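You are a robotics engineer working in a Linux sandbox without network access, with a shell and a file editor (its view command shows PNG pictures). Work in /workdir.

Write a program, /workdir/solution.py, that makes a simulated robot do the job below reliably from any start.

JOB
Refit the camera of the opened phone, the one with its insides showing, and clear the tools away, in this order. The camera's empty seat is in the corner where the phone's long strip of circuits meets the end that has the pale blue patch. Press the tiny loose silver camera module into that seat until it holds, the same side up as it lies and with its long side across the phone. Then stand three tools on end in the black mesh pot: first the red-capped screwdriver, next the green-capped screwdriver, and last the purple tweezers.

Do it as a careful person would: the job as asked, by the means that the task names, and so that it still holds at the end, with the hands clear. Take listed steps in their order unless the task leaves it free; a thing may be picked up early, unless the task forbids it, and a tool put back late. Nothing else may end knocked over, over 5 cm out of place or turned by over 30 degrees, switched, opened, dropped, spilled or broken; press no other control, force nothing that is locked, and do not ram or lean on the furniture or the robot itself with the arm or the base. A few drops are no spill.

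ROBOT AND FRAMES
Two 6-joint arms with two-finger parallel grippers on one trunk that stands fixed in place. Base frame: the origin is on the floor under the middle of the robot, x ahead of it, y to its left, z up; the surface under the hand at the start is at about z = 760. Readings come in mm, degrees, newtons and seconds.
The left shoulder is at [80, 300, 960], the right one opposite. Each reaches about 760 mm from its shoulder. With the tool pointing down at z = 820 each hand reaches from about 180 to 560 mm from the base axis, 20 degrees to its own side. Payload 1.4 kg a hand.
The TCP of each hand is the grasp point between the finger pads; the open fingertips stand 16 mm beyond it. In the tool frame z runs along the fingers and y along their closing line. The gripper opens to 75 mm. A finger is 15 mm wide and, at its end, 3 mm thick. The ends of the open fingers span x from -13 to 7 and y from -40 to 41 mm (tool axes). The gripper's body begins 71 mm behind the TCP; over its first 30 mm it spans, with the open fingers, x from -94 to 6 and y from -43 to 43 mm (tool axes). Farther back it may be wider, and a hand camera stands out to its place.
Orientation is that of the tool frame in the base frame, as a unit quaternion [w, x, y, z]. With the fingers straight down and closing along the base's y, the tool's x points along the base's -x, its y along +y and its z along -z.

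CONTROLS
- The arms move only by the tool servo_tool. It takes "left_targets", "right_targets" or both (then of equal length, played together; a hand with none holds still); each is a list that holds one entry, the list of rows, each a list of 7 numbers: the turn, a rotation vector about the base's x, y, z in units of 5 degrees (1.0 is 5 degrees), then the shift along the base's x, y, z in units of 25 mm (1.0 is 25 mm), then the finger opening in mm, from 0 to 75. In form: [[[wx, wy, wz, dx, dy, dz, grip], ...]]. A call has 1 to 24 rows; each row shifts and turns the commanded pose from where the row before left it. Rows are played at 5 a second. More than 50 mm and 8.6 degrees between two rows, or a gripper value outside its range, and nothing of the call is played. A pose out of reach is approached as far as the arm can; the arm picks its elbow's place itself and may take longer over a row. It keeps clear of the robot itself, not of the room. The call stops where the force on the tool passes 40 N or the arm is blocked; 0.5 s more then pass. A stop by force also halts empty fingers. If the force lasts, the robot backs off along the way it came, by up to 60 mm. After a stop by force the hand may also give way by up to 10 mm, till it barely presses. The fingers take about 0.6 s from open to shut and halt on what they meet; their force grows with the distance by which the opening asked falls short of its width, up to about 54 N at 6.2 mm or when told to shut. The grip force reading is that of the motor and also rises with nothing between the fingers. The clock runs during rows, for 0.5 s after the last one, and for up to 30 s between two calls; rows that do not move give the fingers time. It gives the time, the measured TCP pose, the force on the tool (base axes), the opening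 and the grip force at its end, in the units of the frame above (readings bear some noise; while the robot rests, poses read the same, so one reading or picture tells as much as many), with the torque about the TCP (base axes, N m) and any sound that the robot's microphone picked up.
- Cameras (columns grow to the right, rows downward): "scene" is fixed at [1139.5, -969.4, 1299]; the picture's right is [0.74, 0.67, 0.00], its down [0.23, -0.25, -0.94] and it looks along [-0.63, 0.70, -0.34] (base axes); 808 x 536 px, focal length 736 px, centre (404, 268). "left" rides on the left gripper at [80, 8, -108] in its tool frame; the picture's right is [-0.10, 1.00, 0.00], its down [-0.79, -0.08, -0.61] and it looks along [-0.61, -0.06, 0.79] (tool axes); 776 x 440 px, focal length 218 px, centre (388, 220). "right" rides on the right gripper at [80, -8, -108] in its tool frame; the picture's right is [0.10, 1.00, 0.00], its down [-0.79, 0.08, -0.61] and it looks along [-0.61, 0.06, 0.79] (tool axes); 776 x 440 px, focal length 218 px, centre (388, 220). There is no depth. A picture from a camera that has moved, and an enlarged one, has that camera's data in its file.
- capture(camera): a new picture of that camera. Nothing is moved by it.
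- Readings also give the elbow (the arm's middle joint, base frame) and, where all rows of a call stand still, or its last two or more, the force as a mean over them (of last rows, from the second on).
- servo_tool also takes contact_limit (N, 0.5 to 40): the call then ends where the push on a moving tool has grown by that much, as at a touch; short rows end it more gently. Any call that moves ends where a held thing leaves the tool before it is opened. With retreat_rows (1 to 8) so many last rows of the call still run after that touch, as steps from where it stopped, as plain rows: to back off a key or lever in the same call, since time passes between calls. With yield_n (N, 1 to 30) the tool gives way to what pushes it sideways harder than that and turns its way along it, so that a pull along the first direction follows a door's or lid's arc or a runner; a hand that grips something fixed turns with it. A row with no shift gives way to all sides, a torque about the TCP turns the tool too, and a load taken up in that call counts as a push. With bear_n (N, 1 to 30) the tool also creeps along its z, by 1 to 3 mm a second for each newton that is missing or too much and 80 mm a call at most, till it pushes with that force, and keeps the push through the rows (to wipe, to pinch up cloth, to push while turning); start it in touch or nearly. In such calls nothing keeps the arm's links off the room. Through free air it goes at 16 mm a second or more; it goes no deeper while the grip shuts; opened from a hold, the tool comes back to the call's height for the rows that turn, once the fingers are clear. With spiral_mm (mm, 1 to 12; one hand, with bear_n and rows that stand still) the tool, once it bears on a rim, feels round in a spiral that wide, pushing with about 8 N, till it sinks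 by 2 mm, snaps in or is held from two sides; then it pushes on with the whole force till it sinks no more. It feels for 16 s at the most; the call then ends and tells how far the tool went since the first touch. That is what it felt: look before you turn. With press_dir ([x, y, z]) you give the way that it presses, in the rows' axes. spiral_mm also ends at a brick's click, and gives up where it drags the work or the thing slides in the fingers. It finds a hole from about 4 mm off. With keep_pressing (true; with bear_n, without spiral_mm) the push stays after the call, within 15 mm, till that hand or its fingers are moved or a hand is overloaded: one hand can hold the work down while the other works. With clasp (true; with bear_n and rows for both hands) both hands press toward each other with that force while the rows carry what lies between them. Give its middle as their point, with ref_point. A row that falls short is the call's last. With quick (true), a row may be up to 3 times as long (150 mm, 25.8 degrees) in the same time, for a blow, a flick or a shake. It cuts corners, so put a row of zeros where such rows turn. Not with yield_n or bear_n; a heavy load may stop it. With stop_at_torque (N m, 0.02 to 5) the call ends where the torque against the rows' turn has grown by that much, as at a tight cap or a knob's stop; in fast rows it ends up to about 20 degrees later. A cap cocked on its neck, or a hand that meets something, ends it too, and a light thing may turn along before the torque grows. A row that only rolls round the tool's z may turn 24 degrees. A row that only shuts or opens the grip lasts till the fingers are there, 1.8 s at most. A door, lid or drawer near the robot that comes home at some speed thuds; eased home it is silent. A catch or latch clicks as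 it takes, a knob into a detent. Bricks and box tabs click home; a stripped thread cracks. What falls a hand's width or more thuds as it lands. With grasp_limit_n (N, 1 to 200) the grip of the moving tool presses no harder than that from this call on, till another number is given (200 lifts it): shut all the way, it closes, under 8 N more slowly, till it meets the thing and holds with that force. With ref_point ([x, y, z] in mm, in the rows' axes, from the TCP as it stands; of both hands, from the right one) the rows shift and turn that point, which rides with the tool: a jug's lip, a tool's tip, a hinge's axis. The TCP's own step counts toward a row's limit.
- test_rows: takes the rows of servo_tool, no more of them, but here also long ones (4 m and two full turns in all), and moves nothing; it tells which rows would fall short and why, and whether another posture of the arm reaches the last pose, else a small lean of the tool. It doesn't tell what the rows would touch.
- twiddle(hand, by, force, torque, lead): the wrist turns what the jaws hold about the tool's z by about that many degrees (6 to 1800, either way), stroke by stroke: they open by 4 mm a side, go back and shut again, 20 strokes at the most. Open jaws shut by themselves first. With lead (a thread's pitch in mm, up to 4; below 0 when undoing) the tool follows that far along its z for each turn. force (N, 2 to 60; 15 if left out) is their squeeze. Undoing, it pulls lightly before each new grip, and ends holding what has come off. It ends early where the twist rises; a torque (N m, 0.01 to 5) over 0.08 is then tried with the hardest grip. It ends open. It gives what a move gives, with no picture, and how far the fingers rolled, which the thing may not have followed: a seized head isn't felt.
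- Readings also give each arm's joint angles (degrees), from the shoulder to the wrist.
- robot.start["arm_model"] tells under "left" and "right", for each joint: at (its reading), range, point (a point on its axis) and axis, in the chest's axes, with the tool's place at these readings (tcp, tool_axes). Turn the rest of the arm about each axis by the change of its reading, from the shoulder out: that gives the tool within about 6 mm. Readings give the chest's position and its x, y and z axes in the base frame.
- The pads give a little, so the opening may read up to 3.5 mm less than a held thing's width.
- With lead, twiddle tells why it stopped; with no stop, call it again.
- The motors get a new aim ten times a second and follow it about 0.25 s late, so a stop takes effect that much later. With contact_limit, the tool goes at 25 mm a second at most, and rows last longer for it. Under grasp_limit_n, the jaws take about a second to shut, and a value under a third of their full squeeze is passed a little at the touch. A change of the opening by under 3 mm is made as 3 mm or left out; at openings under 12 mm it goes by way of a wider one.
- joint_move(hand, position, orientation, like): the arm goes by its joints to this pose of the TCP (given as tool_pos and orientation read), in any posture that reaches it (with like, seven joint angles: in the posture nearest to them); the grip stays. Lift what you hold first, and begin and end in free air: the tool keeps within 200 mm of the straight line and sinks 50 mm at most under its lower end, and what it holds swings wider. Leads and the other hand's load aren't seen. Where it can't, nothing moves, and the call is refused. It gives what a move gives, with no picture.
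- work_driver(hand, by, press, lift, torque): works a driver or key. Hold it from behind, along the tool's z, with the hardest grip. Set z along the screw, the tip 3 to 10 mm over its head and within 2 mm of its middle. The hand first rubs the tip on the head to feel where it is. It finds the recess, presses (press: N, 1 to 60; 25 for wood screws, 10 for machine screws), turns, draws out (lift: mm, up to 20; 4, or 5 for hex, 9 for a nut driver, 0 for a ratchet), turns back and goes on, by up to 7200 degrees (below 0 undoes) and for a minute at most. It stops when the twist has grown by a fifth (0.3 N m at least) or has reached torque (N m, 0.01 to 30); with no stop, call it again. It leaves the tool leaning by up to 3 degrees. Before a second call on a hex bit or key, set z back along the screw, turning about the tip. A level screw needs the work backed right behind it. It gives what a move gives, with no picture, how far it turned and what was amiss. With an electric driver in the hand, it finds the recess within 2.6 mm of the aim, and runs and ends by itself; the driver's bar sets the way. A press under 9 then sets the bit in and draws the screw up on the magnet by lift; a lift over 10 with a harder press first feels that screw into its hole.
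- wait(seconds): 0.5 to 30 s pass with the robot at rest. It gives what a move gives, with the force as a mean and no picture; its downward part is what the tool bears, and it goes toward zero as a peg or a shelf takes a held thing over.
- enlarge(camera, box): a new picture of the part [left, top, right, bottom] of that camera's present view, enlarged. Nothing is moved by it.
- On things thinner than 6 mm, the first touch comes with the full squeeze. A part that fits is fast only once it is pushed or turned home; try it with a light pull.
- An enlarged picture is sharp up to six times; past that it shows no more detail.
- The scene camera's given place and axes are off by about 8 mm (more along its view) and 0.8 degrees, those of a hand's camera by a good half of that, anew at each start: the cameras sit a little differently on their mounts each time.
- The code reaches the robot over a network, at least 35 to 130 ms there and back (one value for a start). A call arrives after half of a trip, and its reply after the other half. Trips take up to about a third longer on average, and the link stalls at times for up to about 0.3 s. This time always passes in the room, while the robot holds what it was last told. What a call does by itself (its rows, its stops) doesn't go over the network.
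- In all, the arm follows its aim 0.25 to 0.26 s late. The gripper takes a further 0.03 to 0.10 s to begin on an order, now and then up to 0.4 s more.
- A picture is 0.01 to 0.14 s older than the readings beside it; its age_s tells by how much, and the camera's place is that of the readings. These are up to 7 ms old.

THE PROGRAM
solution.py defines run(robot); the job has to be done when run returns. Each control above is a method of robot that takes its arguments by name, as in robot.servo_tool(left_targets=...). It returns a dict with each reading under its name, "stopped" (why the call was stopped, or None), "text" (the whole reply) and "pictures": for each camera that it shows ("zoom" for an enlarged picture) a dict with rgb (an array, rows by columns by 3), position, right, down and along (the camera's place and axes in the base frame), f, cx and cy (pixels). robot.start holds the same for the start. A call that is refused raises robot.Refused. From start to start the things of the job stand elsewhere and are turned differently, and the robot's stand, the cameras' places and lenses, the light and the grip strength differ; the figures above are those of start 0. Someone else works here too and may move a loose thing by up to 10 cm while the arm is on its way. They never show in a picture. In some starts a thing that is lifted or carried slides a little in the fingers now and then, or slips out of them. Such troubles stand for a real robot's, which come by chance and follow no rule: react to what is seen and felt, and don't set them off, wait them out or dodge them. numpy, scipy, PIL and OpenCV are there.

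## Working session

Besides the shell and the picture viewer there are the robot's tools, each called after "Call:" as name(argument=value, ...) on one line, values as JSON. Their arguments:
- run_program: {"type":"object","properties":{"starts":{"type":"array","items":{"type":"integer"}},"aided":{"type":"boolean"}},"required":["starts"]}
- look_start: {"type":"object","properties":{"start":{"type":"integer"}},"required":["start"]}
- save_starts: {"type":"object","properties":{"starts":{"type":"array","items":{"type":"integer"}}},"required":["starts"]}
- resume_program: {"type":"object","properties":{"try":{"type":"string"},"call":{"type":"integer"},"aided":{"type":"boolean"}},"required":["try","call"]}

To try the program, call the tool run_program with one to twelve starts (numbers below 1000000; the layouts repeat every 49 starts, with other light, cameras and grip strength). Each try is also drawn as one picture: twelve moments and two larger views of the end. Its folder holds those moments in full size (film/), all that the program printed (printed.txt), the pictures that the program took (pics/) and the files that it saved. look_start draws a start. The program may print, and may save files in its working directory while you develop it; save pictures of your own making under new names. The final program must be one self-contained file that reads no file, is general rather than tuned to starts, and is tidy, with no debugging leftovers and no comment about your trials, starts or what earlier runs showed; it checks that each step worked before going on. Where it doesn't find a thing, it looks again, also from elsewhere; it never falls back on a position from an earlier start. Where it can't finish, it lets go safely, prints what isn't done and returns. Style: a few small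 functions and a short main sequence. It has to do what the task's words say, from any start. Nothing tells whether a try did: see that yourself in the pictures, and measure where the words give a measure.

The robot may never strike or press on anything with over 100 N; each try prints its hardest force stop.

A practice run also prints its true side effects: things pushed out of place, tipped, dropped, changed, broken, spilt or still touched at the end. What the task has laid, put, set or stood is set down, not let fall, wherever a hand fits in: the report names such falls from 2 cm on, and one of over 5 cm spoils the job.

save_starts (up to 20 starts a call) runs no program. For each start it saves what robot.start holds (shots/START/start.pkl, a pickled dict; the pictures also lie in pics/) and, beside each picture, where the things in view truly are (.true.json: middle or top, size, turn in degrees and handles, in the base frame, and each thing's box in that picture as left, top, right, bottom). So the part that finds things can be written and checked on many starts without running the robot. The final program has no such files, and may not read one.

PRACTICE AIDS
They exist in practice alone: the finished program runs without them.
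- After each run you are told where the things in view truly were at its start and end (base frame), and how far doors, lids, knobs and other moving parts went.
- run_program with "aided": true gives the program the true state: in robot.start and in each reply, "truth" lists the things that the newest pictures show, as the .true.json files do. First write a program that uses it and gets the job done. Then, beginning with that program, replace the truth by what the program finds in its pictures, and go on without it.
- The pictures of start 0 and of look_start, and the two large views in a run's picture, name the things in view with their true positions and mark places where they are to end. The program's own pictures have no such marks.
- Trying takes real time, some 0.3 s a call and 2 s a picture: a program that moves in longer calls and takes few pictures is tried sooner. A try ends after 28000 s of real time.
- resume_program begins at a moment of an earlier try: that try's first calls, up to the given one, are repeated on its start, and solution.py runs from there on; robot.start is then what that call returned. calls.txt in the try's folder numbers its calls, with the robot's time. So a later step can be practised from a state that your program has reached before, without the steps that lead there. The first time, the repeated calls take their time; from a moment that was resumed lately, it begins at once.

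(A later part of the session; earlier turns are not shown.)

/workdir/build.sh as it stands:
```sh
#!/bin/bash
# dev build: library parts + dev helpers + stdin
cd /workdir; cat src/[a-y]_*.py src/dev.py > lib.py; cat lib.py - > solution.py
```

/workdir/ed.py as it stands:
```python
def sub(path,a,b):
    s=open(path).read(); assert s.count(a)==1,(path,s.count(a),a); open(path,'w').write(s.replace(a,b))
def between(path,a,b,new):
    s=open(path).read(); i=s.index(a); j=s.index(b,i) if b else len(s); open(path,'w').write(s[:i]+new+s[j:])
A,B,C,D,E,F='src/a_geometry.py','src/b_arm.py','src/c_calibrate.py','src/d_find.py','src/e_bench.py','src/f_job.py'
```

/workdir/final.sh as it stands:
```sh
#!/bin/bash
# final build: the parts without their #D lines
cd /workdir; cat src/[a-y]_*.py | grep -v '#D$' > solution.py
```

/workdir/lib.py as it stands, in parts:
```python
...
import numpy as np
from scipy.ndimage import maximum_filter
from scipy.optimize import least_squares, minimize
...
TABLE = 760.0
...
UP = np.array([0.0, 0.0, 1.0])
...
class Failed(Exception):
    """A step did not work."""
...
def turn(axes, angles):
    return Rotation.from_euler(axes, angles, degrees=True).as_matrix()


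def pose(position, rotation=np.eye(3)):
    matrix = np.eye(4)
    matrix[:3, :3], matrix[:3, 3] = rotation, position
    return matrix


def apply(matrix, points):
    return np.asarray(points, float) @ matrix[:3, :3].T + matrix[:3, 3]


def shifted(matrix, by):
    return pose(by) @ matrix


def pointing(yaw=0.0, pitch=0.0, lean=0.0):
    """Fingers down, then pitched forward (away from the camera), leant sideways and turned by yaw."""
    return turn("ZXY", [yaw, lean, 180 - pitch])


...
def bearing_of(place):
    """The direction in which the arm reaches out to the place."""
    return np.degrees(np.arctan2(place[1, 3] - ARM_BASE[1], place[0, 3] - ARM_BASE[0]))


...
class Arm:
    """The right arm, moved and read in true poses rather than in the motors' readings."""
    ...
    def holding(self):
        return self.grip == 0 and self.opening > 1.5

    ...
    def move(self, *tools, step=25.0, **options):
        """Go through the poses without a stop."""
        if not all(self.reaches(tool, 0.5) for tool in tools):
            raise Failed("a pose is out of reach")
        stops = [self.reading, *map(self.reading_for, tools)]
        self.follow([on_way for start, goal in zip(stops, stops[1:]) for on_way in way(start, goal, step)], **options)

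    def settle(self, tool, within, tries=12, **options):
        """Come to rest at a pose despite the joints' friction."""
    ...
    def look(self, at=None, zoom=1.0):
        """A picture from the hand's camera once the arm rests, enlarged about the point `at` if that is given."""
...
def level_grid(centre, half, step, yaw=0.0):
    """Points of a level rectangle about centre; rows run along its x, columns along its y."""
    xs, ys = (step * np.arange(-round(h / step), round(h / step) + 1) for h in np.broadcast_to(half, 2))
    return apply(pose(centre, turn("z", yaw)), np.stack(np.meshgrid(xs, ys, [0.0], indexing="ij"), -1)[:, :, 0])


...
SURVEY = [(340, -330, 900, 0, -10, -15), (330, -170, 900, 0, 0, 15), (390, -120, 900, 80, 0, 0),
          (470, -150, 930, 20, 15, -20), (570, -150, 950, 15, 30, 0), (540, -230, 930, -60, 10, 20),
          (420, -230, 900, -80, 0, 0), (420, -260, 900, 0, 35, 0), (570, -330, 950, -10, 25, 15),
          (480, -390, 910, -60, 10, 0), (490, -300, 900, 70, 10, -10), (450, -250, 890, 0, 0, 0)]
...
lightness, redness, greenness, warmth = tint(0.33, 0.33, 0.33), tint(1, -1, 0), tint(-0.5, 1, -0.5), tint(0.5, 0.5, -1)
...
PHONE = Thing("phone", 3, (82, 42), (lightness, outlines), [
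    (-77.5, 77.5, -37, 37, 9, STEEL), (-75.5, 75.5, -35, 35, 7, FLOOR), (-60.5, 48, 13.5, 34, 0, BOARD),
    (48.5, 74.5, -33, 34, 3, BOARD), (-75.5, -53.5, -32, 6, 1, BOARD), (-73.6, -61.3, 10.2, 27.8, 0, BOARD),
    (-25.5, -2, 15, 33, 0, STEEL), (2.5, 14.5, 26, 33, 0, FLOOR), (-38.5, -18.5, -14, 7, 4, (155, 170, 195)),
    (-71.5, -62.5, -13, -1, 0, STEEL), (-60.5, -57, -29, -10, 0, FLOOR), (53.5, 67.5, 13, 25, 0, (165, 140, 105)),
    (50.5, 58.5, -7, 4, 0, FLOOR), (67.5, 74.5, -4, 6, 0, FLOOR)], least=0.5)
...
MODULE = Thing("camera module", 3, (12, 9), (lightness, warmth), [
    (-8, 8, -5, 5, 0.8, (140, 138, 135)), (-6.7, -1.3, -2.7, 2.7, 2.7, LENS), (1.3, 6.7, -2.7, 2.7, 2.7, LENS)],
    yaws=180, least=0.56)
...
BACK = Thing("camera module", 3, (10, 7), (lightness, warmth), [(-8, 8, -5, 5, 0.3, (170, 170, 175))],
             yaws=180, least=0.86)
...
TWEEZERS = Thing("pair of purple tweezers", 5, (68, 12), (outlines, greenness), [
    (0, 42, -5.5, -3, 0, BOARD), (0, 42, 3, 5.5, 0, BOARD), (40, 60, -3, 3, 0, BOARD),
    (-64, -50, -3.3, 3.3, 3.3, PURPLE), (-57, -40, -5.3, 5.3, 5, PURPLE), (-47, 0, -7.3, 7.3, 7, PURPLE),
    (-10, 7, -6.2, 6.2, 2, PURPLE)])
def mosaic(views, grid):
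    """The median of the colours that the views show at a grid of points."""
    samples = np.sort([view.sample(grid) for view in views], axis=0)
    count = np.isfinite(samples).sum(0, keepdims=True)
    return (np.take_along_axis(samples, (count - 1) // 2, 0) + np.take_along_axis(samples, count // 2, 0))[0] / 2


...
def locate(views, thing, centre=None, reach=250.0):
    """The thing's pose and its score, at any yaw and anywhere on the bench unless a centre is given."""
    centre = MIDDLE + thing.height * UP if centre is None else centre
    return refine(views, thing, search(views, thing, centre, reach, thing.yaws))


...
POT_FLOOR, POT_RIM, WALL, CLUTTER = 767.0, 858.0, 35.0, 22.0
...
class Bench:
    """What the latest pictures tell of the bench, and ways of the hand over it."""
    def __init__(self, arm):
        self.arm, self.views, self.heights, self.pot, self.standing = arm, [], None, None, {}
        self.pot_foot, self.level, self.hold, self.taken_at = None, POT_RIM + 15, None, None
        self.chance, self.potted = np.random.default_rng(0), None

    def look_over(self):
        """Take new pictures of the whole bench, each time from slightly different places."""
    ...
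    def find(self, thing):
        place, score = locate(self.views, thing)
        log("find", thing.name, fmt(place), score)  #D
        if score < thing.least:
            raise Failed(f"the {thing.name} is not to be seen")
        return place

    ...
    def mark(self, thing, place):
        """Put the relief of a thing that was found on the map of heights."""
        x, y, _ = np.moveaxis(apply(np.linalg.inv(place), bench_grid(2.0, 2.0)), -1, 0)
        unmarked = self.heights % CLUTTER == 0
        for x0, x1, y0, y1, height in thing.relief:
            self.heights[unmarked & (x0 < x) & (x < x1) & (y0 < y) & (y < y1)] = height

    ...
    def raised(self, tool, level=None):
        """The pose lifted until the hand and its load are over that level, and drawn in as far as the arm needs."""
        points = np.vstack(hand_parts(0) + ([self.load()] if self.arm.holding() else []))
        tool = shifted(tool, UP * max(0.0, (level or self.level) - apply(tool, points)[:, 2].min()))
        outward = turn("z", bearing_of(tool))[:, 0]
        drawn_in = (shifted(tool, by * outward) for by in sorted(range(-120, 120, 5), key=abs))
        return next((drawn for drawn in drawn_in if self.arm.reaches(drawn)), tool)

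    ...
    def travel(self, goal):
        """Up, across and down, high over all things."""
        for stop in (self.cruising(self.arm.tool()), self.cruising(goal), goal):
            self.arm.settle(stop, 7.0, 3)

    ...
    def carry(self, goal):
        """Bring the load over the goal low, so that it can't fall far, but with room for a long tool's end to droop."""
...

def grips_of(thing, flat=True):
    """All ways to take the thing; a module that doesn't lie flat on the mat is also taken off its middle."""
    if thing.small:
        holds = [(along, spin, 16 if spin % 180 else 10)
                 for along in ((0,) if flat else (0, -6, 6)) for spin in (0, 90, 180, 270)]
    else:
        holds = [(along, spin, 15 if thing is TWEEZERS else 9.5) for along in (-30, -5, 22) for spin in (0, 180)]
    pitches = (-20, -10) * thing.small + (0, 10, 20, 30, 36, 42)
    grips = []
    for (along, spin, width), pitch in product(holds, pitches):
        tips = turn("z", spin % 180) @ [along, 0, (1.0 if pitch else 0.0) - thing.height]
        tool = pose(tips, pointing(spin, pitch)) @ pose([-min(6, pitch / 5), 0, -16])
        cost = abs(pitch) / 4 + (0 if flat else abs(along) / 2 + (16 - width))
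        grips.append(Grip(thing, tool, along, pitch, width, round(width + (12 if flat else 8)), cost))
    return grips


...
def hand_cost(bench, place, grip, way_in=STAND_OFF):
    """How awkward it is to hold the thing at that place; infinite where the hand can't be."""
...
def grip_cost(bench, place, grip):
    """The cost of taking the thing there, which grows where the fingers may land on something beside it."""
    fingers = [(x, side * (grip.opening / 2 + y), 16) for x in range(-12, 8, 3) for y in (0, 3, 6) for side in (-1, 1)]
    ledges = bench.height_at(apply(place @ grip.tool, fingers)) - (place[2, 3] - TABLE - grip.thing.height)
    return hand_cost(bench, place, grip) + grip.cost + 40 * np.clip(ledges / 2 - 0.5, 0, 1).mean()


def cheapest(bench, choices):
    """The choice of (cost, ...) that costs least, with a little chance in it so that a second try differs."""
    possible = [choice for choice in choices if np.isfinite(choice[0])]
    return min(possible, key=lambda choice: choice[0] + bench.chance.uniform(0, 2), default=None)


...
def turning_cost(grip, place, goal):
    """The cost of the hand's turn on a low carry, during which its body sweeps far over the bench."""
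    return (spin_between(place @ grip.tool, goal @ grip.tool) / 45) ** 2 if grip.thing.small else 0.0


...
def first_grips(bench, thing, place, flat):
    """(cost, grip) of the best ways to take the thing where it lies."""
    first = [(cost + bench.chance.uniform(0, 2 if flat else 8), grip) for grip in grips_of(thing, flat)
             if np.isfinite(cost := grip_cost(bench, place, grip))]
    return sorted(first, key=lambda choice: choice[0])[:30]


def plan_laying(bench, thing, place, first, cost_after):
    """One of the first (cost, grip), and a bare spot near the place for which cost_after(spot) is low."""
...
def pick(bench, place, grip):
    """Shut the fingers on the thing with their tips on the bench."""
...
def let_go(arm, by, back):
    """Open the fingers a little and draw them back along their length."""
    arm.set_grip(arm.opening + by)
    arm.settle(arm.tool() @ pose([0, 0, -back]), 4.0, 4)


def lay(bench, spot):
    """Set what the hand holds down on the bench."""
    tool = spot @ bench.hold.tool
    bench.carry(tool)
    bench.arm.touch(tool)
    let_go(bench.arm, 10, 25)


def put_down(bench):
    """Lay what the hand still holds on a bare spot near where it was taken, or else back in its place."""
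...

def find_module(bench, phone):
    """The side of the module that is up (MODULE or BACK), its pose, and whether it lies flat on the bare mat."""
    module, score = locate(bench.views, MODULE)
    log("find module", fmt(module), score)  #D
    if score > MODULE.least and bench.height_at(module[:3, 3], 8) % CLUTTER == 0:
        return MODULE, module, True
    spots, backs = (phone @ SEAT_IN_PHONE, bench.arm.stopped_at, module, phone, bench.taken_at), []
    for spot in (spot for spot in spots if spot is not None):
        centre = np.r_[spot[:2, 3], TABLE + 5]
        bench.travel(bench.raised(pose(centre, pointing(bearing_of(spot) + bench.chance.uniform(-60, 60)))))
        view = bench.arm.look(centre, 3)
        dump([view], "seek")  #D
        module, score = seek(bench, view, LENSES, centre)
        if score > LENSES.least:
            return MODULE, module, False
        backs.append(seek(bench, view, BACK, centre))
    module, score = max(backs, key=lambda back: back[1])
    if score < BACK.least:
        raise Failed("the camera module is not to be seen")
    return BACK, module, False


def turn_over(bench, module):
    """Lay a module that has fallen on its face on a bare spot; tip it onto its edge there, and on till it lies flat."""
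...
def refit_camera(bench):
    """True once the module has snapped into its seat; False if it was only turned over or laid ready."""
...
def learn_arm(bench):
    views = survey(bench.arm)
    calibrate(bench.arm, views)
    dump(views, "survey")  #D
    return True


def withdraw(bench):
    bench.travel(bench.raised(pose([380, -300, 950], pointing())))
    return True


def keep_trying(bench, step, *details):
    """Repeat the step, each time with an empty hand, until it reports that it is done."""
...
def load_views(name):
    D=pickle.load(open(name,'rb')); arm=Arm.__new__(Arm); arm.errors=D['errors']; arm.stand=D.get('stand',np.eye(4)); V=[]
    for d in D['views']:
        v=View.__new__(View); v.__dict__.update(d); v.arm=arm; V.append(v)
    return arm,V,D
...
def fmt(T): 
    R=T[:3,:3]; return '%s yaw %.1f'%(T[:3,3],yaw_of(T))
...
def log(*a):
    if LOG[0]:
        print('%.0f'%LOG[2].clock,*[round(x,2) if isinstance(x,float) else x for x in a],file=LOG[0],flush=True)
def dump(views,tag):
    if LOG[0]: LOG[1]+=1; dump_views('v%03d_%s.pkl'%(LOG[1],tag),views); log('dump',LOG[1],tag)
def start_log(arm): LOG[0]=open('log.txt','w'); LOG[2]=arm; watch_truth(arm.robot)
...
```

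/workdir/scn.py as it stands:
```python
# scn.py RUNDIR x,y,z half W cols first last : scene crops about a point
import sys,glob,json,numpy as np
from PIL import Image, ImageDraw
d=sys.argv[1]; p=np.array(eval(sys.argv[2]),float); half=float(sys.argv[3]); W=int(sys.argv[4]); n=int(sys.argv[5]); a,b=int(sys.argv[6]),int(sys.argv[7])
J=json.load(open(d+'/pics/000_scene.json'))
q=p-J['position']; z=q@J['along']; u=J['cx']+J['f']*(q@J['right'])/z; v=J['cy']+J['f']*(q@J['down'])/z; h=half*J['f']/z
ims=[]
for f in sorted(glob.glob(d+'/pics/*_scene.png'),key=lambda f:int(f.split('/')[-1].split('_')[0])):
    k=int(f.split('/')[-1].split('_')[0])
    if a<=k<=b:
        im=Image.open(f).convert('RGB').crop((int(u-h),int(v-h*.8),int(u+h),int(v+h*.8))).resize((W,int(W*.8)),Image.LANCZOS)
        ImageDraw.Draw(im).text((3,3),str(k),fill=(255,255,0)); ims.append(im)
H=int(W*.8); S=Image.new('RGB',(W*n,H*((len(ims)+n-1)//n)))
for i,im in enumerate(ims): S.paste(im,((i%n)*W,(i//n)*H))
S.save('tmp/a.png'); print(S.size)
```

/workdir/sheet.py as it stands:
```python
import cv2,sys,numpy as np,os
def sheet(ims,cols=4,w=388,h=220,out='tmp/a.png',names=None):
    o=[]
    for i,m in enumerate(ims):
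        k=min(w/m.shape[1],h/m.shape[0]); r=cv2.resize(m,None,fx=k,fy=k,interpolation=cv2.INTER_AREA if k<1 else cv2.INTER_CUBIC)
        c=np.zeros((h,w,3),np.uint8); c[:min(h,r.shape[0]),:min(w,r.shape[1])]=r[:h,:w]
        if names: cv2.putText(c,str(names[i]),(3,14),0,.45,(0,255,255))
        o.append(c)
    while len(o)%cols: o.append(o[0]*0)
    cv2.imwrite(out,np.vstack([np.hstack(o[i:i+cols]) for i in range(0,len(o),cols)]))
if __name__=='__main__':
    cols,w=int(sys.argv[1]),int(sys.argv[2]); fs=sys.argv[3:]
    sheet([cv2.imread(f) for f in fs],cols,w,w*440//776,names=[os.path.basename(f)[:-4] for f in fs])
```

```bash
cd /workdir && sed -n '60,90p' runs/058_start357/calls.txt | tr '\n' ';'; head -3 runs/058_start357/calls.txt; cat runs/058_start357/pics/125_zoom.json | head -c 900; cat tmp/sab3.txt
python - <<'E'
from ed import *
sub(E,'''def grips_of(thing, flat=True):
    """All ways to take the thing; a module that doesn't lie flat on the mat is also taken off its middle."""''','''def grips_of(thing, flat=True, lean=0):
    """All ways to take the thing; a module that doesn't lie flat on the mat is also taken off its middle."""''')
sub(E,'''[along, 0, (1.0 if pitch else 0.0) - thing.height]
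        tool = pose(tips, pointing(spin, pitch)) @''','''[along, 0, (1.0 if pitch else 0.0) + abs(lean) / 4 - thing.height]
        tool = pose(tips, pointing(spin, pitch, lean)) @''')
sub(E,'cost = abs(pitch) / 4 + (0','cost = abs(pitch) / 4 + 2 * abs(lean) + (0')
sub(E,'''    """(cost, grip) of the best ways to take the thing where it lies."""
    first = [(cost + bench.chance.uniform(0, 2 if flat else 8), grip) for grip in grips_of(thing, flat)
''','''    """(cost, grip) of the best ways to take the thing where it lies; for a tool the hand may lean off the pot."""
    grips = [grip for lean in ((0,) if thing.small else (0, -15, 15)) for grip in grips_of(thing, flat, lean)]
    first = [(cost + bench.chance.uniform(0, 2 if flat else 8), grip) for grip in grips
''')
E
cat > tmp/res355.txt <<'E'
def run(robot):
    robot.start['pictures']=robot.capture(camera='right')['pictures']
    SURVEY[:]=[(x,y,max(z,935),*a) for x,y,z,*a in SURVEY]
    bench=Bench(Arm(robot)); bench.level=POT_FLOOR+145; start_log(bench.arm)
    learn_arm(bench)
    print(keep_trying(bench,stand_in_pot,TWEEZERS,0))
    withdraw(bench)
E
./build.sh < tmp/res355.txt
```

```text
60 90.1 s capture;61 94.4 s servo_tool;62 99.8 s servo_tool;63 103.0 s servo_tool;64 103.1 s capture;65 105.5 s servo_tool;66 106.6 s wait;67 107.6 s wait;68 107.7 s enlarge;69 108.9 s servo_tool;70 109.7 s servo_tool;71 110.5 s servo_tool;72 111.4 s servo_tool;73 112.2 s servo_tool;74 114.0 s servo_tool;75 114.8 s servo_tool;76 117.3 s servo_tool;77 117.4 s capture;78 118.7 s servo_tool;79 119.5 s servo_tool;80 120.3 s servo_tool;81 121.1 s servo_tool;82 126.9 s servo_tool;83 128.5 s wait;84 130.3 s servo_tool;85 134.9 s servo_tool;86 135.9 s wait;87 137.0 s wait;88 137.1 s capture;89 137.1 s capture;90 139.6 s servo_tool;1 1.6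 s servo_tool
2 3.4 s servo_tool
3 4.5 s wait
{"position": [274.3, -226.3, 996.8], "right": [-0.1731, 0.9845, 0.0283], "down": [0.7828, 0.1201, 0.6105], "along": [0.5976, 0.1279, -0.7915], "f": 654.5, "cx": 380.5, "cy": 414.8, "age_s": 0.045}def flip(bench):
    bench.look_over(); phone=bench.find(PHONE); bench.mark(PHONE,phone)
    side,module,flat=find_module(bench,phone)
    if side is BACK: return True
    turn_over(bench,module); log('FLIPPED'); return True
def run(robot):
    bench = Bench(Arm(robot)); start_log(bench.arm)
    keep_trying(bench,learn_arm); keep_trying(bench,flip); print('flipped'); print(keep_trying(bench,refit_camera)); withdraw(bench)
```

Call:
resume_program(try="058_start355", call=438)

```text
start 355: the program ran to its end; ended at 859 s after 152 calls; force stops 0; side effects: none; picture: runs/059_start355/film.png
truly, at the start (base frame, mm): opened phone middle [326.0, -203.0, 763.0], turned 110.0 degrees; red-capped screwdriver middle [378.0, -317.0, 766.0], turned 87.0 degrees; pen pot middle [519.0, -222.0, 809.0], turned 29.0 degrees; green-capped screwdriver middle [382.0, -360.0, 766.0], turned 87.0 degrees; purple tweezers middle [503.0, -363.0, 766.0], turned 39.0 degrees; red swivel cap middle [439.0, -309.0, 770.0], turned to -2.9 degrees (shut 0.0, open 360.0); green swivel cap middle [443.0, -352.0, 770.0], turned to -2.9 degrees (shut 0.0, open 360.0); steel pry card middle [363.0, -360.0, 760.0], turned -138.0 degrees; steel tweezers middle [443.0, -375.0, 763.0], turned -154.0 degrees; steel tweezers leg middle [448.0, -379.0, 763.0], turned to -0.0 degrees (shut 0.0, open 1.0); camera module middle [440.0, -220.0, 761.0], turned -82.0 degrees; opened phone side key middle [304.0, -254.0, 764.0], slid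 to -0.0 (shut 0.0, open 1.0); purple tweezers leg middle [499.0, -363.0, 766.0], turned to -0.0 degrees (shut 0.0, open 1.0); heating plate switch middle [363.0, -468.0, 780.0], turned to -11.0 degrees (shut -11.0, open 11.0); tape roll middle [516.0, -420.0, 770.0], turned -160.0 degrees; bubble wrap middle [532.0, -416.0, 761.0], its own corners [[483.0, -364.0, 761.0], [477.0, -460.0, 761.0], [581.0, -468.0, 761.0], [587.0, -372.0, 761.0]], 100% lying open
truly, at the end (base frame, mm): opened phone middle [326.0, -203.0, 763.0], turned 110.0 degrees; red-capped screwdriver middle [528.0, -208.0, 818.0], turned -54.0 degrees; pen pot middle [520.0, -222.0, 809.0], turned 29.0 degrees; green-capped screwdriver middle [518.0, -227.0, 813.0], turned 157.0 degrees; purple tweezers middle [523.0, -217.0, 817.0], turned 161.0 degrees; green swivel cap middle [550.0, -241.0, 864.0], turned to -22.0 degrees (shut 0.0, open 360.0); red swivel cap middle [541.0, -188.0, 876.0], turned to 9.6 degrees (shut 0.0, open 360.0); camera module middle [332.0, -274.0, 763.0], turned -69.0 degrees; steel pry card middle [363.0, -360.0, 760.0], turned -138.0 degrees; purple tweezers leg middle [525.0, -220.0, 818.0], turned to 0.0 degrees (shut 0.0, open 1.0); steel tweezers middle [443.0, -375.0, 763.0], turned -154.0 degrees; steel tweezers leg middle [448.0, -379.0, 763.0], turned to -0.0 degrees (shut 0.0, open 1.0); opened phone side key middle [304.0, -254.0, 764.0], slid to -0.0 (shut 0.0, open 1.0); heating plate switch middle [363.0, -468.0, 780.0], turned to -11.0 degrees (shut -11.0, open 11.0); tape roll middle [516.0, -420.0, 770.0], turned -160.0 degrees; bubble wrap middle [532.0, -416.0, 761.0], its own corners [[483.0, -364.0, 761.0], [477.0, -460.0, 761.0], [580.0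, -468.0, 761.0], [587.0, -372.0, 761.0]], 100% lying open
truly, parts that move: red swivel cap turns from 0 (shut) to 360 (open) degrees: -2.9 at the start, -2.9 to 11.8 on the way, 9.6 at the end; green swivel cap turns from 0 (shut) to 360 (open) degrees: -2.9 at the start, -22 to -2 on the way, -22 at the end; steel tweezers leg turns from 0 (shut) to 1 (open) degrees: -0 at the start, -0 to -0 on the way, -0 at the end; opened phone side key slides from 0 (shut) to 1 (open) mm: -0 at the start, -0 to -0 on the way, -0 at the end; purple tweezers leg turns from 0 (shut) to 1 (open) degrees: -0 at the start, -0 to 1.1 on the way, 0 at the end; heating plate switch turns from -11 (shut) to 11 (open) degrees: -11 at the start, -11 to -11 on the way, -11 at the end; white phone side key slides from 0 (shut) to 1 (open) mm: -0 at the start, -0 to -0 on the way, -0 at the end; cracked black phone side key slides from 0 (shut) to 1 (open) mm: -0 at the start, -0 to -0 on the way, -0 at the end
True
```

```bash
cd /workdir && grep -v "settle\|step \|dump" runs/059_start355/log.txt | cut -c1-200 | head -50; python scn.py 2>&1 | head -3; ls runs/059_start355/pics | grep -v json | tr '\n' ' '
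```

```text
718 find pot [ 501.38 -219.37  766.  ] yaw 1.6 0.88
718    in pot red-capped screwdriver 1840 [ 525.93 -183.82  872.59]
718    in pot green-capped screwdriver 1184 [ 529.56 -242.04  863.8 ]
718    in pot pair of purple tweezers 0 
718 foot seen 1.0
718 find pair of purple tweezers [ 433.51 -209.89  765.  ] yaw -100.0 0.91
718 grip [-30.    -4.14  14.2 ] yaw -0.0 (-30, 0, 15, 27) goal [ 400. -210.  765.] yaw -80.0 False
727 pot bared 0
732 confirm pair of purple tweezers [-0.12  0.14  0.  ] yaw -0.4 0.94
738    bear 3 tip [ 440.55 -180.99  764.34] yaw -100.44 [-4.1, -2.1, 4.8] []
738 touch [ 1.6  -0.55  0.62]
741 shut [2.92 1.31 0.13] 7.1
741 pot bared 0
741 carry 0.0 [ 390.72 -181.17  779.83] yaw -80.0 lifts [ 0. -0. -0. -0. -0. -0. -0. -0. -0. -0. -0. -0. -0.]
755    bear 3 tip [ 395.39 -180.7   764.51] yaw -80.17 [-7.8, -2.0, 7.9] []
755 touch [0.8  0.02 0.2 ]
785 find pot [ 501.48 -219.23  766.  ] yaw 3.5 0.86
785    in pot red-capped screwdriver 1381 [ 524.74 -181.92  872.25]
785    in pot green-capped screwdriver 1052 [ 529.97 -241.73  863.16]
785    in pot pair of purple tweezers 0 
785 foot seen 1.0
785 find pair of purple tweezers [ 396.83 -212.35  765.  ] yaw -79.5 0.85
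785 grip [-30.  -0.  11.] yaw -0.0 (-30, 0, 15, 27) goal [ 498.88 -218.79  841.56] yaw 170.4 True
792 pot bared 0
796 confirm pair of purple tweezers [-1.09  0.17  0.  ] yaw -0.2 0.93
804    bear 3 tip [ 391.98 -183.32  760.74] yaw -80.11 [-1.9, -1.5, 4.9] []
804 touch [ 0.77 -1.49  0.74]
806 shut [3.38 1.52 0.04] 7.4
806 pot bared 0
820 pot bared 0
825 lowered 25 [ 1.08  0.4  25.43] 7.3 []
827 lowered 0 [0.84 0.2  1.09] 7.1 []
827 inserted 0 [0.84 0.2  1.09] 7.1 []
827 pot bared 0
856 find pot [ 499.79 -219.64  766.  ] yaw 1.8 0.87
856    in pot red-capped screwdriver 2038 [ 526.25 -182.86  871.7 ]
856    in pot green-capped screwdriver 1103 [ 529.89 -239.24  864.65]
856    in pot pair of purple tweezers 2276 [ 519.98 -223.66  859.08]
856 foot seen 1.0
Traceback (most recent call last):
  File "/workdir/scn.py", line 4, in <module>
    d=sys.argv[1]; p=np.array(eval(sys.argv[2]),float); half=float(sys.argv[3]); W=int(sys.argv[4]); n=int(sys.argv[5]); a,b=int(sys.argv[6]),int(sys.argv[7])
487_right.png 488_right.png 492_right.png 495_right.png 498_right.png 501_right.png 504_right.png 508_right.png 512_right.png 516_right.png 519_right.png 522_right.png 526_right.png 530_right.png 533_right.png 534_scene.png 537_right.png 540_right.png 543_right.png 546_right.png 549_scene.png 553_zoom.png 562_scene.png 581_right.png 582_scene.png 585_right.png 588_right.png 591_right.png 594_right.png 597_scene.png 600_zoom.png 610_scene.png 616_scene.png 619_scene.png 627_right.png 628_scene.png 631_right.png 634_right.png 637_right.png 640_right.png 
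```

```bash
cd /workdir && cat > tmp/res357.txt <<'E'
_fm=find_module
_n=[0]
def find_module(bench,phone):
    _n[0]+=1
    if _n[0]==1:
        for k in (0,1):
            bench.travel(bench.raised(pose(phone[:3,3],pointing(bearing_of(phone)+k*50))))
            dump([bench.arm.look(phone[:3,3],2)],'phone')
        return BACK, phone@pose([-51,-21.5,2],turn('z',90)), False
    return _fm(bench,phone)
def run(robot):
    robot.start['pictures']=robot.capture(camera='right')['pictures']
    bench=Bench(Arm(robot)); start_log(bench.arm)
    bench.arm.move(shifted(bench.arm.tool(),100*UP))
    learn_arm(bench)
    for _ in range(3):
        try:
            if bench.arm.holding(): put_down(bench)
            if refit_camera(bench): print('done'); break
        except Failed as e: print(e); log('TROUBLE',e)
    withdraw(bench)
E
./build.sh < tmp/res357.txt
```

```text
(no output)
```

Call:
resume_program(try="058_start357", call=83)

```text
start 357: the program ran to its end; ended at 465 s after 239 calls; force stops 0; side effects: none; picture: runs/060_start357/film.png
truly, at the start (base frame, mm): opened phone middle [379.0, -145.0, 763.0], turned 84.0 degrees; red-capped screwdriver middle [478.0, -267.0, 766.0], turned 87.0 degrees; pen pot middle [627.0, -181.0, 809.0], turned 10.0 degrees; green-capped screwdriver middle [482.0, -310.0, 766.0], turned 87.0 degrees; purple tweezers middle [603.0, -313.0, 766.0], turned 39.0 degrees; steel pry card middle [463.0, -310.0, 760.0], turned -138.0 degrees; heating plate switch middle [463.0, -418.0, 780.0], turned to -11.0 degrees (shut -11.0, open 11.0); opened phone side key middle [337.0, -181.0, 764.0], slid to -0.0 (shut 0.0, open 1.0); green swivel cap middle [543.0, -302.0, 770.0], turned to -2.9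 degrees (shut 0.0, open 360.0); red swivel cap middle [539.0, -259.0, 770.0], turned to -2.9 degrees (shut 0.0, open 360.0); steel tweezers leg middle [548.0, -329.0, 763.0], turned to -0.0 degrees (shut 0.0, open 1.0); steel tweezers middle [543.0, -325.0, 763.0], turned -154.0 degrees; camera module middle [540.0, -170.0, 761.0], turned -82.0 degrees; purple tweezers leg middle [599.0, -313.0, 766.0], turned to -0.0 degrees (shut 0.0, open 1.0); tape roll middle [616.0, -370.0, 770.0], turned -160.0 degrees; heating plate dial middle [464.0, -541.0, 788.0], turned to 0.0 degrees (shut 0.0, open 240.0)
truly, at the end (base frame, mm): opened phone middle [379.0, -145.0, 763.0], turned 84.0 degrees; red-capped screwdriver middle [478.0, -267.0, 766.0], turned 87.0 degrees; pen pot middle [627.0, -181.0, 809.0], turned 10.0 degrees; green-capped screwdriver middle [482.0, -310.0, 766.0], turned 87.0 degrees; purple tweezers middle [603.0, -313.0, 766.0], turned 39.0 degrees; steel pry card middle [463.0, -310.0, 760.0], turned -138.0 degrees; camera module middle [353.0, -211.0, 763.0], turned 83.0 degrees; heating plate switch middle [463.0, -418.0, 780.0], turned to -11.0 degrees (shut -11.0, open 11.0); opened phone side key middle [337.0, -181.0, 764.0], slid to -0.0 (shut 0.0, open 1.0); red swivel cap middle [539.0, -259.0, 770.0], turned to -3.0 degrees (shut 0.0, open 360.0); green swivel cap middle [543.0, -302.0, 770.0], turned to -2.9 degrees (shut 0.0, open 360.0); steel tweezers leg middle [548.0, -329.0, 763.0], turned to -0.0 degrees (shut 0.0, open 1.0); steel tweezers middle [543.0, -325.0, 763.0], turned -154.0 degrees; white phone middle [506.0, 79.0, 765.0], turned -85.0 degrees; yellowed phone case middle [506.0, 79.0, 765.0], turned -85.0 degrees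; purple tweezers leg middle [599.0, -313.0, 766.0], turned to -0.0 degrees (shut 0.0, open 1.0)
truly, parts that move: heating plate switch turns from -11 (shut) to 11 (open) degrees: -11 at the start, -11 to -11 on the way, -11 at the end; opened phone side key slides from 0 (shut) to 1 (open) mm: -0 at the start, -0 to -0 on the way, -0 at the end; green swivel cap turns from 0 (shut) to 360 (open) degrees: -2.9 at the start, -2.9 to -2.9 on the way, -2.9 at the end; red swivel cap turns from 0 (shut) to 360 (open) degrees: -2.9 at the start, -3 to -2.9 on the way, -3 at the end; steel tweezers leg turns from 0 (shut) to 1 (open) degrees: -0 at the start, -0 to -0 on the way, -0 at the end; purple tweezers leg turns from 0 (shut) to 1 (open) degrees: -0 at the start, -0 to -0 on the way, -0 at the end; heating plate dial turns from 0 (shut) to 240 (open) degrees: 0 at the start, 0 to 0 on the way, 0 at the end; cracked black phone side key slides from 0 (shut) to 1 (open) mm: -0 at the start, -0 to -0 on the way, -0 at the end
stopped in row 13 (right hand): the held thing left the tool
stopped in row 10 (right hand): the held thing left the tool
done
```

```bash
cd /workdir && grep -v "settle\|step \|dump" runs/060_start357/log.txt | cut -c1-170 | head -70; python sheet.py 4 388 runs/060_start357/pics/*_zoom.png
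```

```text
157    still moving [ 0.01  0.06 -0.11  0.11  0.02  0.27]
216    still moving [ 0.13 -0.   -0.02  0.24  0.14  0.11]
225 find pot [ 621.48 -186.17  766.  ] yaw 1.3 0.92
225    in pot red-capped screwdriver 0 
225    in pot green-capped screwdriver 0 
225    in pot pair of purple tweezers 0 
225 foot seen 1.0
225 find phone [ 375.97 -147.67  763.  ] yaw 83.3 0.67
234 turn over [-0. -6. 13.] yaw 90.0 (-6, 0, 16, 24) at [ 460. -210.  763.] yaw -6.7
239 pot bared 0
242 confirm camera module [-8.43 -0.18  0.  ] yaw 1.9 0.33
248    bear 3 tip [ 391.   -196.61  758.9 ] yaw -96.98 [-1.4, -1.6, 3.7] []
248 touch [-0.76 -1.59 -3.1 ]
250 shut [1.68 0.03 0.14] 16.2
250 pot bared 0
250 carry 0.0 [ 459.3  -215.96  776.  ] yaw 83.3 lifts [ 0. -0. -0. -0. -0. -0. -0. -0. -0. -0. -0. -0. -0.]
272    bear 3 tip [ 459.24 -215.86  757.85] yaw 83.21 [-3.3, -1.3, 5.4] []
272 touch [ 0.28  0.13 -2.15]
288 pot bared 0
292 confirm camera module [-0.69 -7.91  0.  ] yaw -0.4 0.84
297    bear 3 tip [ 455.39 -212.19  762.02] yaw -98.18 [-2.2, 0.4, 4.3] []
297 touch [-3.25  1.08 -3.04]
300 shut [4.6  0.22 0.13] 16.1
300 pot bared 0
314 TROUBLE stopped in row 13 (right hand): the held thing left the tool
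335 find pot [ 621.31 -185.65  766.  ] yaw 1.4 0.91
335    in pot red-capped screwdriver 0 
335    in pot green-capped screwdriver 0 
335    in pot pair of purple tweezers 0 
335 foot seen 1.0
335 find phone [ 375.7  -147.46  763.  ] yaw 83.4 0.66
335 find module [ 469.91 -209.43  763.  ] yaw 16.2 0.77
335 module in seat [-119.74  -17.84    0.  ] yaw -157.1
335 grip [-0. -0. 13.] yaw -90.0 (0, 0, 16, 28) goal [ 348.9 -213.3  772. ] yaw -6.6 True
345 pot bared 0
350 confirm camera module [ 1.63 -1.1   0.  ] yaw 0.4 0.99
359    bear 3 tip [ 469.57 -210.85  757.57] yaw -73.05 [-5.0, -1.6, 4.9] []
359 touch [-1.88 -0.74 -2.44]
362 shut [ 4.11  1.35 -0.02] 16.1
362 pot bared 0
362 carry 9.0 [ 350.29 -201.38  791.  ] yaw -96.6 lifts [ 0. -0. -0. -0. -0. -0. -0. -0. -0. -0. -0. -0. -0.]
369 TROUBLE stopped in row 10 (right hand): the held thing left the tool
394 find pot [ 620.94 -186.45  766.  ] yaw 0.9 0.92
394    in pot red-capped screwdriver 0 
394    in pot green-capped screwdriver 0 
394    in pot pair of purple tweezers 0 
394 foot seen 1.0
394 find phone [ 375.59 -147.83  763.  ] yaw 83.3 0.71
394 find module [ 424.22 -244.07  763.  ] yaw 13.7 0.7
394 module in seat [-78.52  21.42   0.  ] yaw -159.6
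394 grip [ 0.  0. 13.] yaw 90.0 (0, 0, 16, 28) goal [ 348.73 -213.64  772.  ] yaw -6.7 True
401 pot bared 0
404 confirm camera module [0.94 0.98 0.  ] yaw -0.4 0.94
409    bear 3 tip [ 423.67 -242.09  758.01] yaw 103.14 [-1.4, -0.7, 5.7] []
409 touch [-1.02  0.76 -2.  ]
412 shut [ 1.89  0.07 -0.35] 16.1
412 pot bared 0
412 carry 37.99 [ 347.33 -225.56  791.  ] yaw 83.3 lifts [ 0. -0. -0. -0. -0. -0. -0. -0. -0. 10. 10. 10. 10.]
422 confirm seat [0.94 0.66 0.  ] yaw -0.4 0.83
422 confirm camera module [-0.13 -1.61 -0.01] yaw 0.3 0.99
430 drop miss [-0.18 -0.41 -0.62] dir [0.13 0.99]
433 confirm camera module [0.18 0.32 0.  ] yaw -0.1 0.96
433 module in seat [0.18 0.32 3.  ] yaw -0.1
436 press [ 349.96 -212.8   780.  ] yaw 172.8
445 confirm camera module [-0.37 -0.72  0.  ] yaw -0.3 0.97
450    bear 3 tip [ 346.85 -214.03  761.61] yaw 172.94 [-2.8, -0.9, 4.5] ['heard: snap']
450 touch [-2.32 -0.49 -2.39]
452    bear 10 tip [ 347.04 -213.99  760.86] yaw 172.94 [-3.6, -2.4, 12.5] []
455    bear 18 tip [ 347.07 -213.99  759.87] yaw 172.94 [-5.0, -0.6, 18.5] []
458    bear 1 tip [ 346.76 -214.06  761.27] yaw 172.94 [-0.8, -0.5, 6.1] []
```

View /workdir/tmp/a.png

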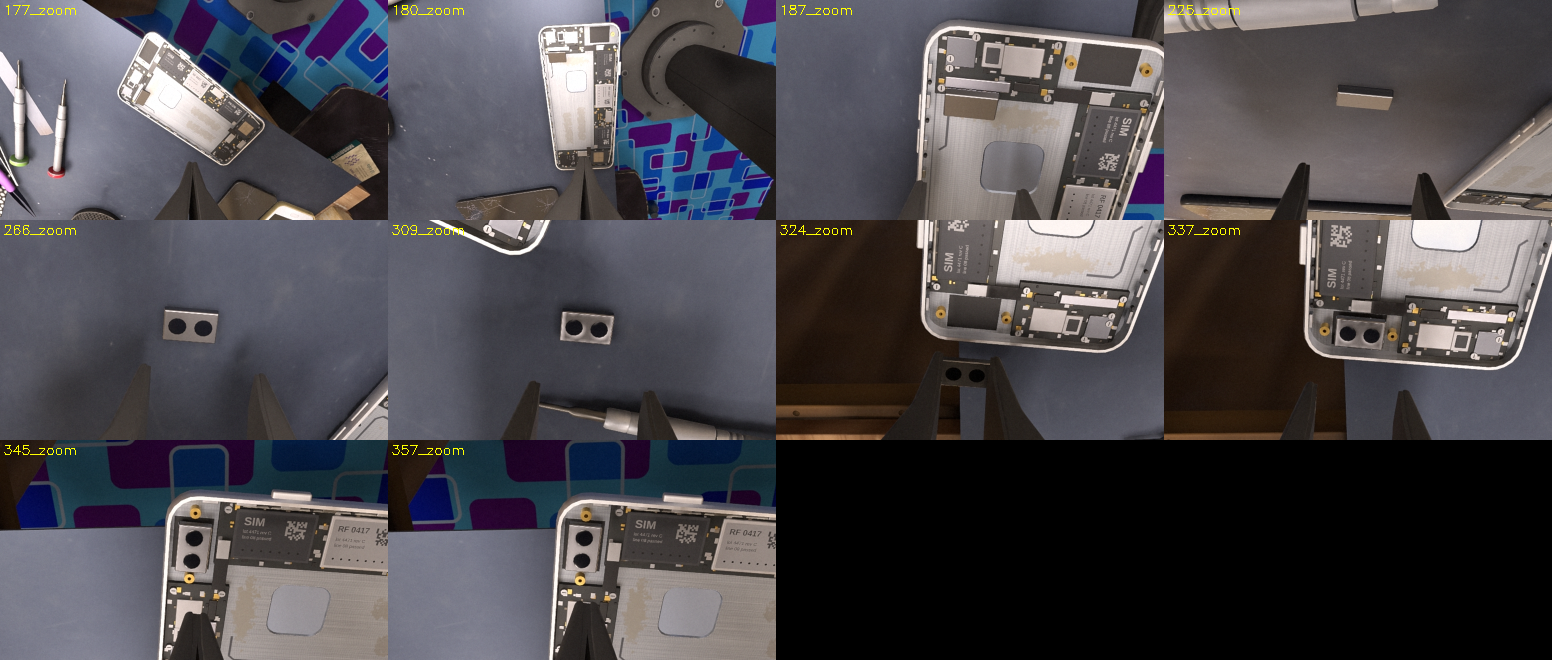

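```bash
cd /workdir && ./final.sh && ls runs/060_start357/*.pkl && cat > t_chg.py <<'E'
from lib import *
from sheet import sheet
import glob
G=level_grid([0,0,0],(76,36),1.0)
def pic(f):
    arm,V,D=load_views(f); ph,s=locate(V,PHONE); return mosaic(V,apply(ph,G)),V,ph
def change(a,b):
    o=0
    for cue,w in ((lightness,1),(warmth,2.5)):
        A,B=(np.nan_to_num(cue(x,1)) for x in (a,b))
        B=B-np.median(B-A)
        k=np.ones((3,3))
        o=o+w*np.maximum(B-cv2.dilate(A,k),cv2.erode(A,k)-B).clip(0)
    return o
if __name__=='__main__':
    ims=[]
    for r in sys.argv[1:]:
        r,i,j=r.split(':'); fs=sorted(glob.glob('runs/%s/*_over.pkl'%r)); a,b=pic(fs[int(i)])[0],pic(fs[int(j)])[0]
        c=change(a,b); m=cv2.blur(c,(9,9)); print(r,m.max().round(2),G[np.unravel_index(m.argmax(),m.shape)])
        ims+=[np.uint8(np.nan_to_num(x))[...,::-1].transpose(1,0,2) for x in (a,b,np.dstack([(c*300).clip(0,255)]*3))]
    sheet([np.ascontiguousarray(i) for i in ims],3,459,219)
E
python t_chg.py 060_start357:1:0 060_start357:1:2 024_start211:0:1 024_start213:0:1 026_start241:0:1 031_start255:0:1
```

```text
runs/060_start357/v001_survey.pkl
runs/060_start357/v002_over.pkl
runs/060_start357/v003_scene.pkl
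runs/060_start357/v004_phone.pkl
runs/060_start357/v005_phone.pkl
runs/060_start357/v006_scene.pkl
runs/060_start357/v007_confirm.pkl
runs/060_start357/v008_scene.pkl
runs/060_start357/v009_scene.pkl
runs/060_start357/v010_confirm.pkl
runs/060_start357/v011_scene.pkl
runs/060_start357/v012_over.pkl
runs/060_start357/v013_scene.pkl
runs/060_start357/v014_scene.pkl
runs/060_start357/v015_confirm.pkl
runs/060_start357/v016_scene.pkl
runs/060_start357/v017_over.pkl
runs/060_start357/v018_scene.pkl
runs/060_start357/v019_scene.pkl
runs/060_start357/v020_confirm.pkl
runs/060_start357/v021_scene.pkl
runs/060_start357/v022_confirm.pkl
runs/060_start357/v023_confirm.pkl
runs/060_start357/v024_confirm.pkl
runs/060_start357/v025_confirm.pkl
runs/060_start357/v026_confirm.pkl
060_start357 0.45 [-52. -23.   0.]
060_start357 0.17 [-29.  -5.   0.]
024_start211 0.13 [64.  3.  0.]
024_start213 0.29 [ 62. -36.   0.]
026_start241 0.5 [-50.  20.   0.]
031_start255 0.17 [-17. -35.   0.]
```

View /workdir/tmp/a.png

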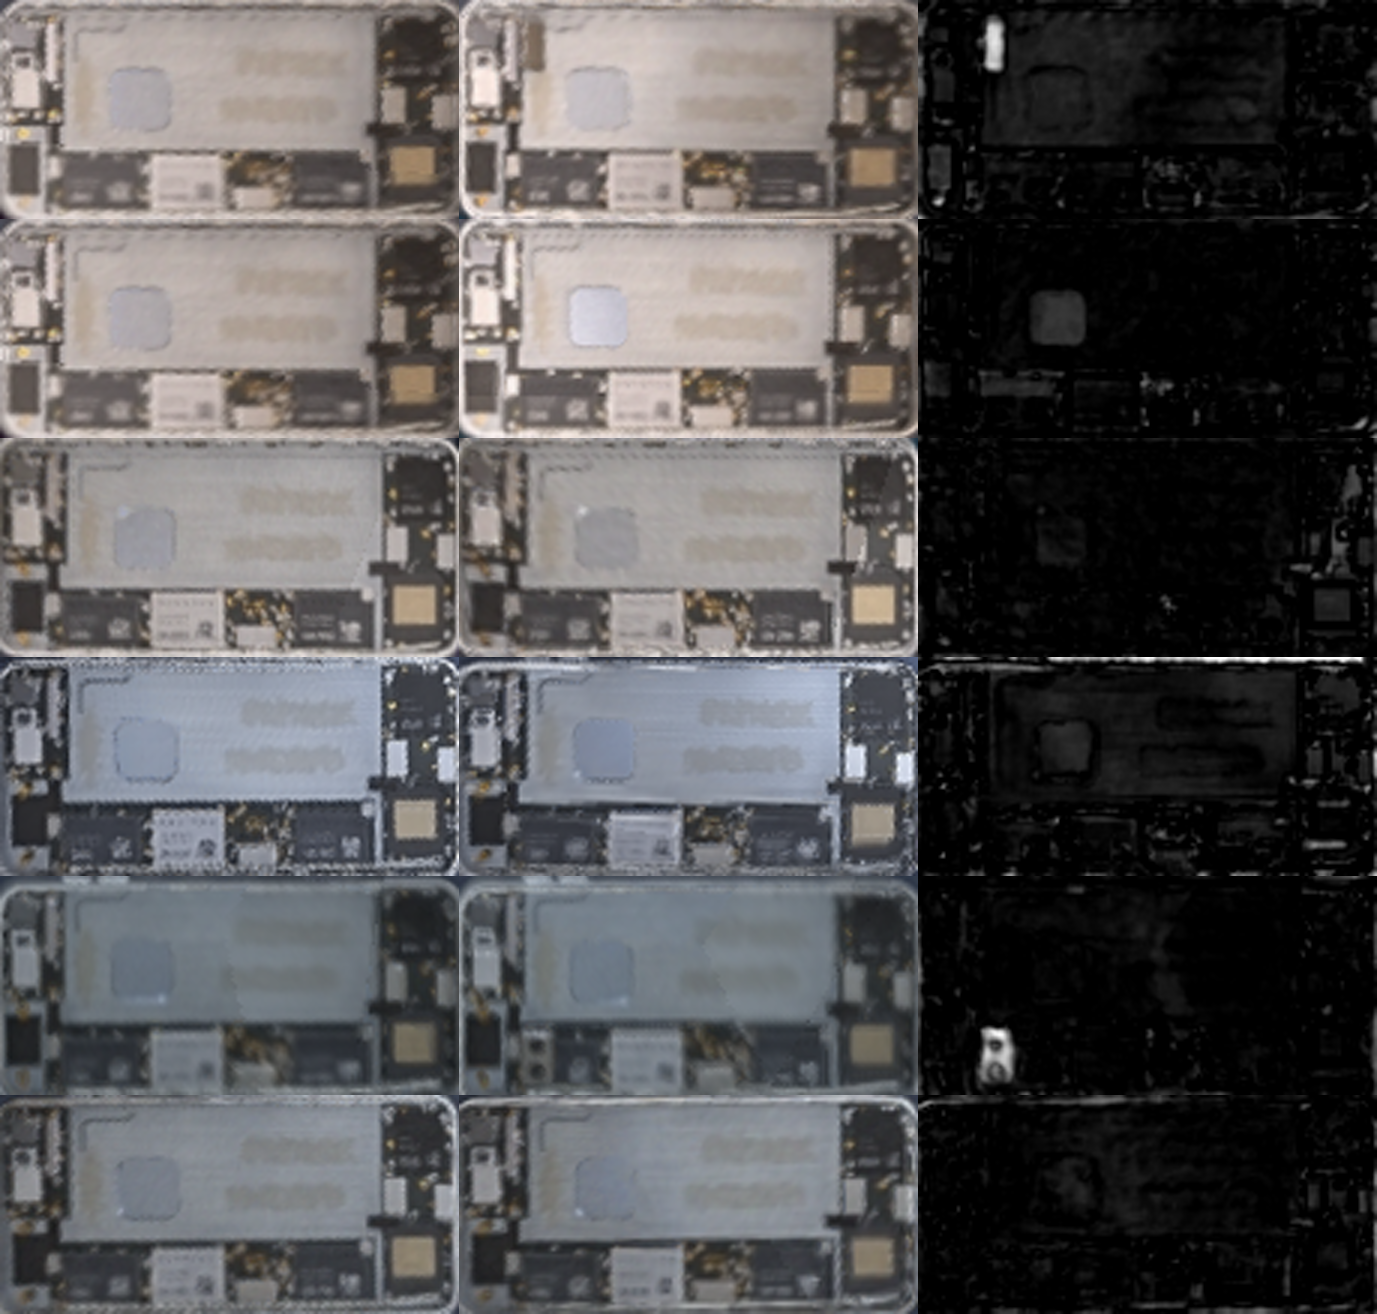

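```bash
cd /workdir && python - <<'E'
from ed import *
sub(A,'from scipy.ndimage import maximum_filter','from scipy.ndimage import maximum_filter, minimum_filter')
sub(E,'self.chance, self.potted = np.random.default_rng(0), None','self.chance, self.potted, self.phone_looks = np.random.default_rng(0), None, []')
sub(F,'''def find_module(bench, phone):
    """The side of the module that is up (MODULE or BACK), its pose, and whether it lies flat on the bare mat."""
    module, score = locate(bench.views, MODULE)
''','''def new_in_phone(bench, phone):
    """The pose of a patch in the phone that looks unlike it did at first, or None."""
    spots = apply(phone, level_grid([0, 0, 0], (74, 34), 1.0))
    bench.phone_looks.append(np.nan_to_num(lightness(mosaic(bench.views, spots), 1)))
    first, now = (bench.phone_looks[index] - np.median(bench.phone_looks[index]) for index in (0, -1))
    changed = np.maximum(now - maximum_filter(first, 3), minimum_filter(first, 3) - now) > 0.3
    peak = spots.reshape(-1, 3)[cv2.GaussianBlur(np.float32(changed), None, 4).argmax()]
    patch = spots[changed & (np.linalg.norm(spots - peak, axis=2) < 13)]
    log("new in phone", len(patch), apply(np.linalg.inv(phone), peak))  #D
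    if len(patch) < 30:
        return None
    dx, dy, x, y = cv2.fitLine(np.float32(patch[:, :2]), cv2.DIST_L2, 0, 0.01, 0.01).ravel()
    return pose([x, y, TABLE + 5], turn("z", np.degrees(np.arctan2(dy, dx))))


def find_module(bench, phone):
    """The side of the module that is up (MODULE or BACK), its pose, and whether it lies flat on the bare mat."""
    (module, score), stray = locate(bench.views, MODULE), new_in_phone(bench, phone)
''')
sub(F,'''    module, score = max(backs, key=lambda back: back[1])
    if score < BACK.least:
        raise Failed("the camera module is not to be seen")
    return BACK, module, False
''','''    if stray is not None:
        return BACK, stray, False
    module, score = max(backs, key=lambda back: back[1])
    if score < BACK.least:
        raise Failed("the camera module is not to be seen")
    return BACK, module, False
''')
E
cat > tmp/sab5.txt <<'E'
def flip(bench):
    bench.look_over(); phone=bench.find(PHONE); bench.mark(PHONE,phone)
    side,module,flat=find_module(bench,phone)
    if side is BACK: return True
    turn_over(bench,module); log('FLIPPED'); return True
RNG=[None]
def one_round(bench):
    bench.look_over(); phone=bench.find(PHONE); bench.mark(PHONE,phone)
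    side,module,flat=find_module(bench,phone)
    rel=np.linalg.inv(phone)@module; inside=abs(rel[0,3])<80 and abs(rel[1,3])<40
    log('FOUND',side is BACK,fmt(rel),inside); bench.mark(BACK,module)
    if inside:
        grip,spot=plan_laying(bench,BACK,module,first_grips(bench,BACK,module,False),partial(tipping_cost,bench))
        pick(bench,module,grip); lay(bench,spot); log('RECOVERED'); return True
    for _ in range(50):
        r=RNG[0]; want=pose([r.uniform(-64,-10),r.uniform(-26,26),0],turn('z',r.uniform(0,360)))
        goal=phone@want; goal[2,3]=TABLE+17
        c=cheapest(bench,[(grip_cost(bench,module,g)+hand_cost(bench,goal,g)+turning_cost(g,module,goal),g) for g in grips_of(BACK) if 0<=g.pitch<=20])
        if c and c[0]<15: break
    pick(bench,module,c[1]); bench.carry(goal@bench.hold.tool); bench.arm.settle(goal@bench.hold.tool,2.0,4)
    let_go(bench.arm,10,30); bench.arm.stopped_at=goal; bench.arm.look(goal[:3,3],3); log('RELEASED',fmt(want)); return False
def run(robot):
    bench = Bench(Arm(robot)); start_log(bench.arm)
    keep_trying(bench,learn_arm); RNG[0]=np.random.default_rng(int(abs(bench.arm.errors[0])*1e4)); keep_trying(bench,flip)
    for _ in range(9):
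        try:
            if bench.arm.holding(): put_down(bench)
            one_round(bench)
        except Failed as e: log('TROUBLE',e)
    withdraw(bench)
E
./build.sh < tmp/sab5.txt
```

```text
(no output)
```

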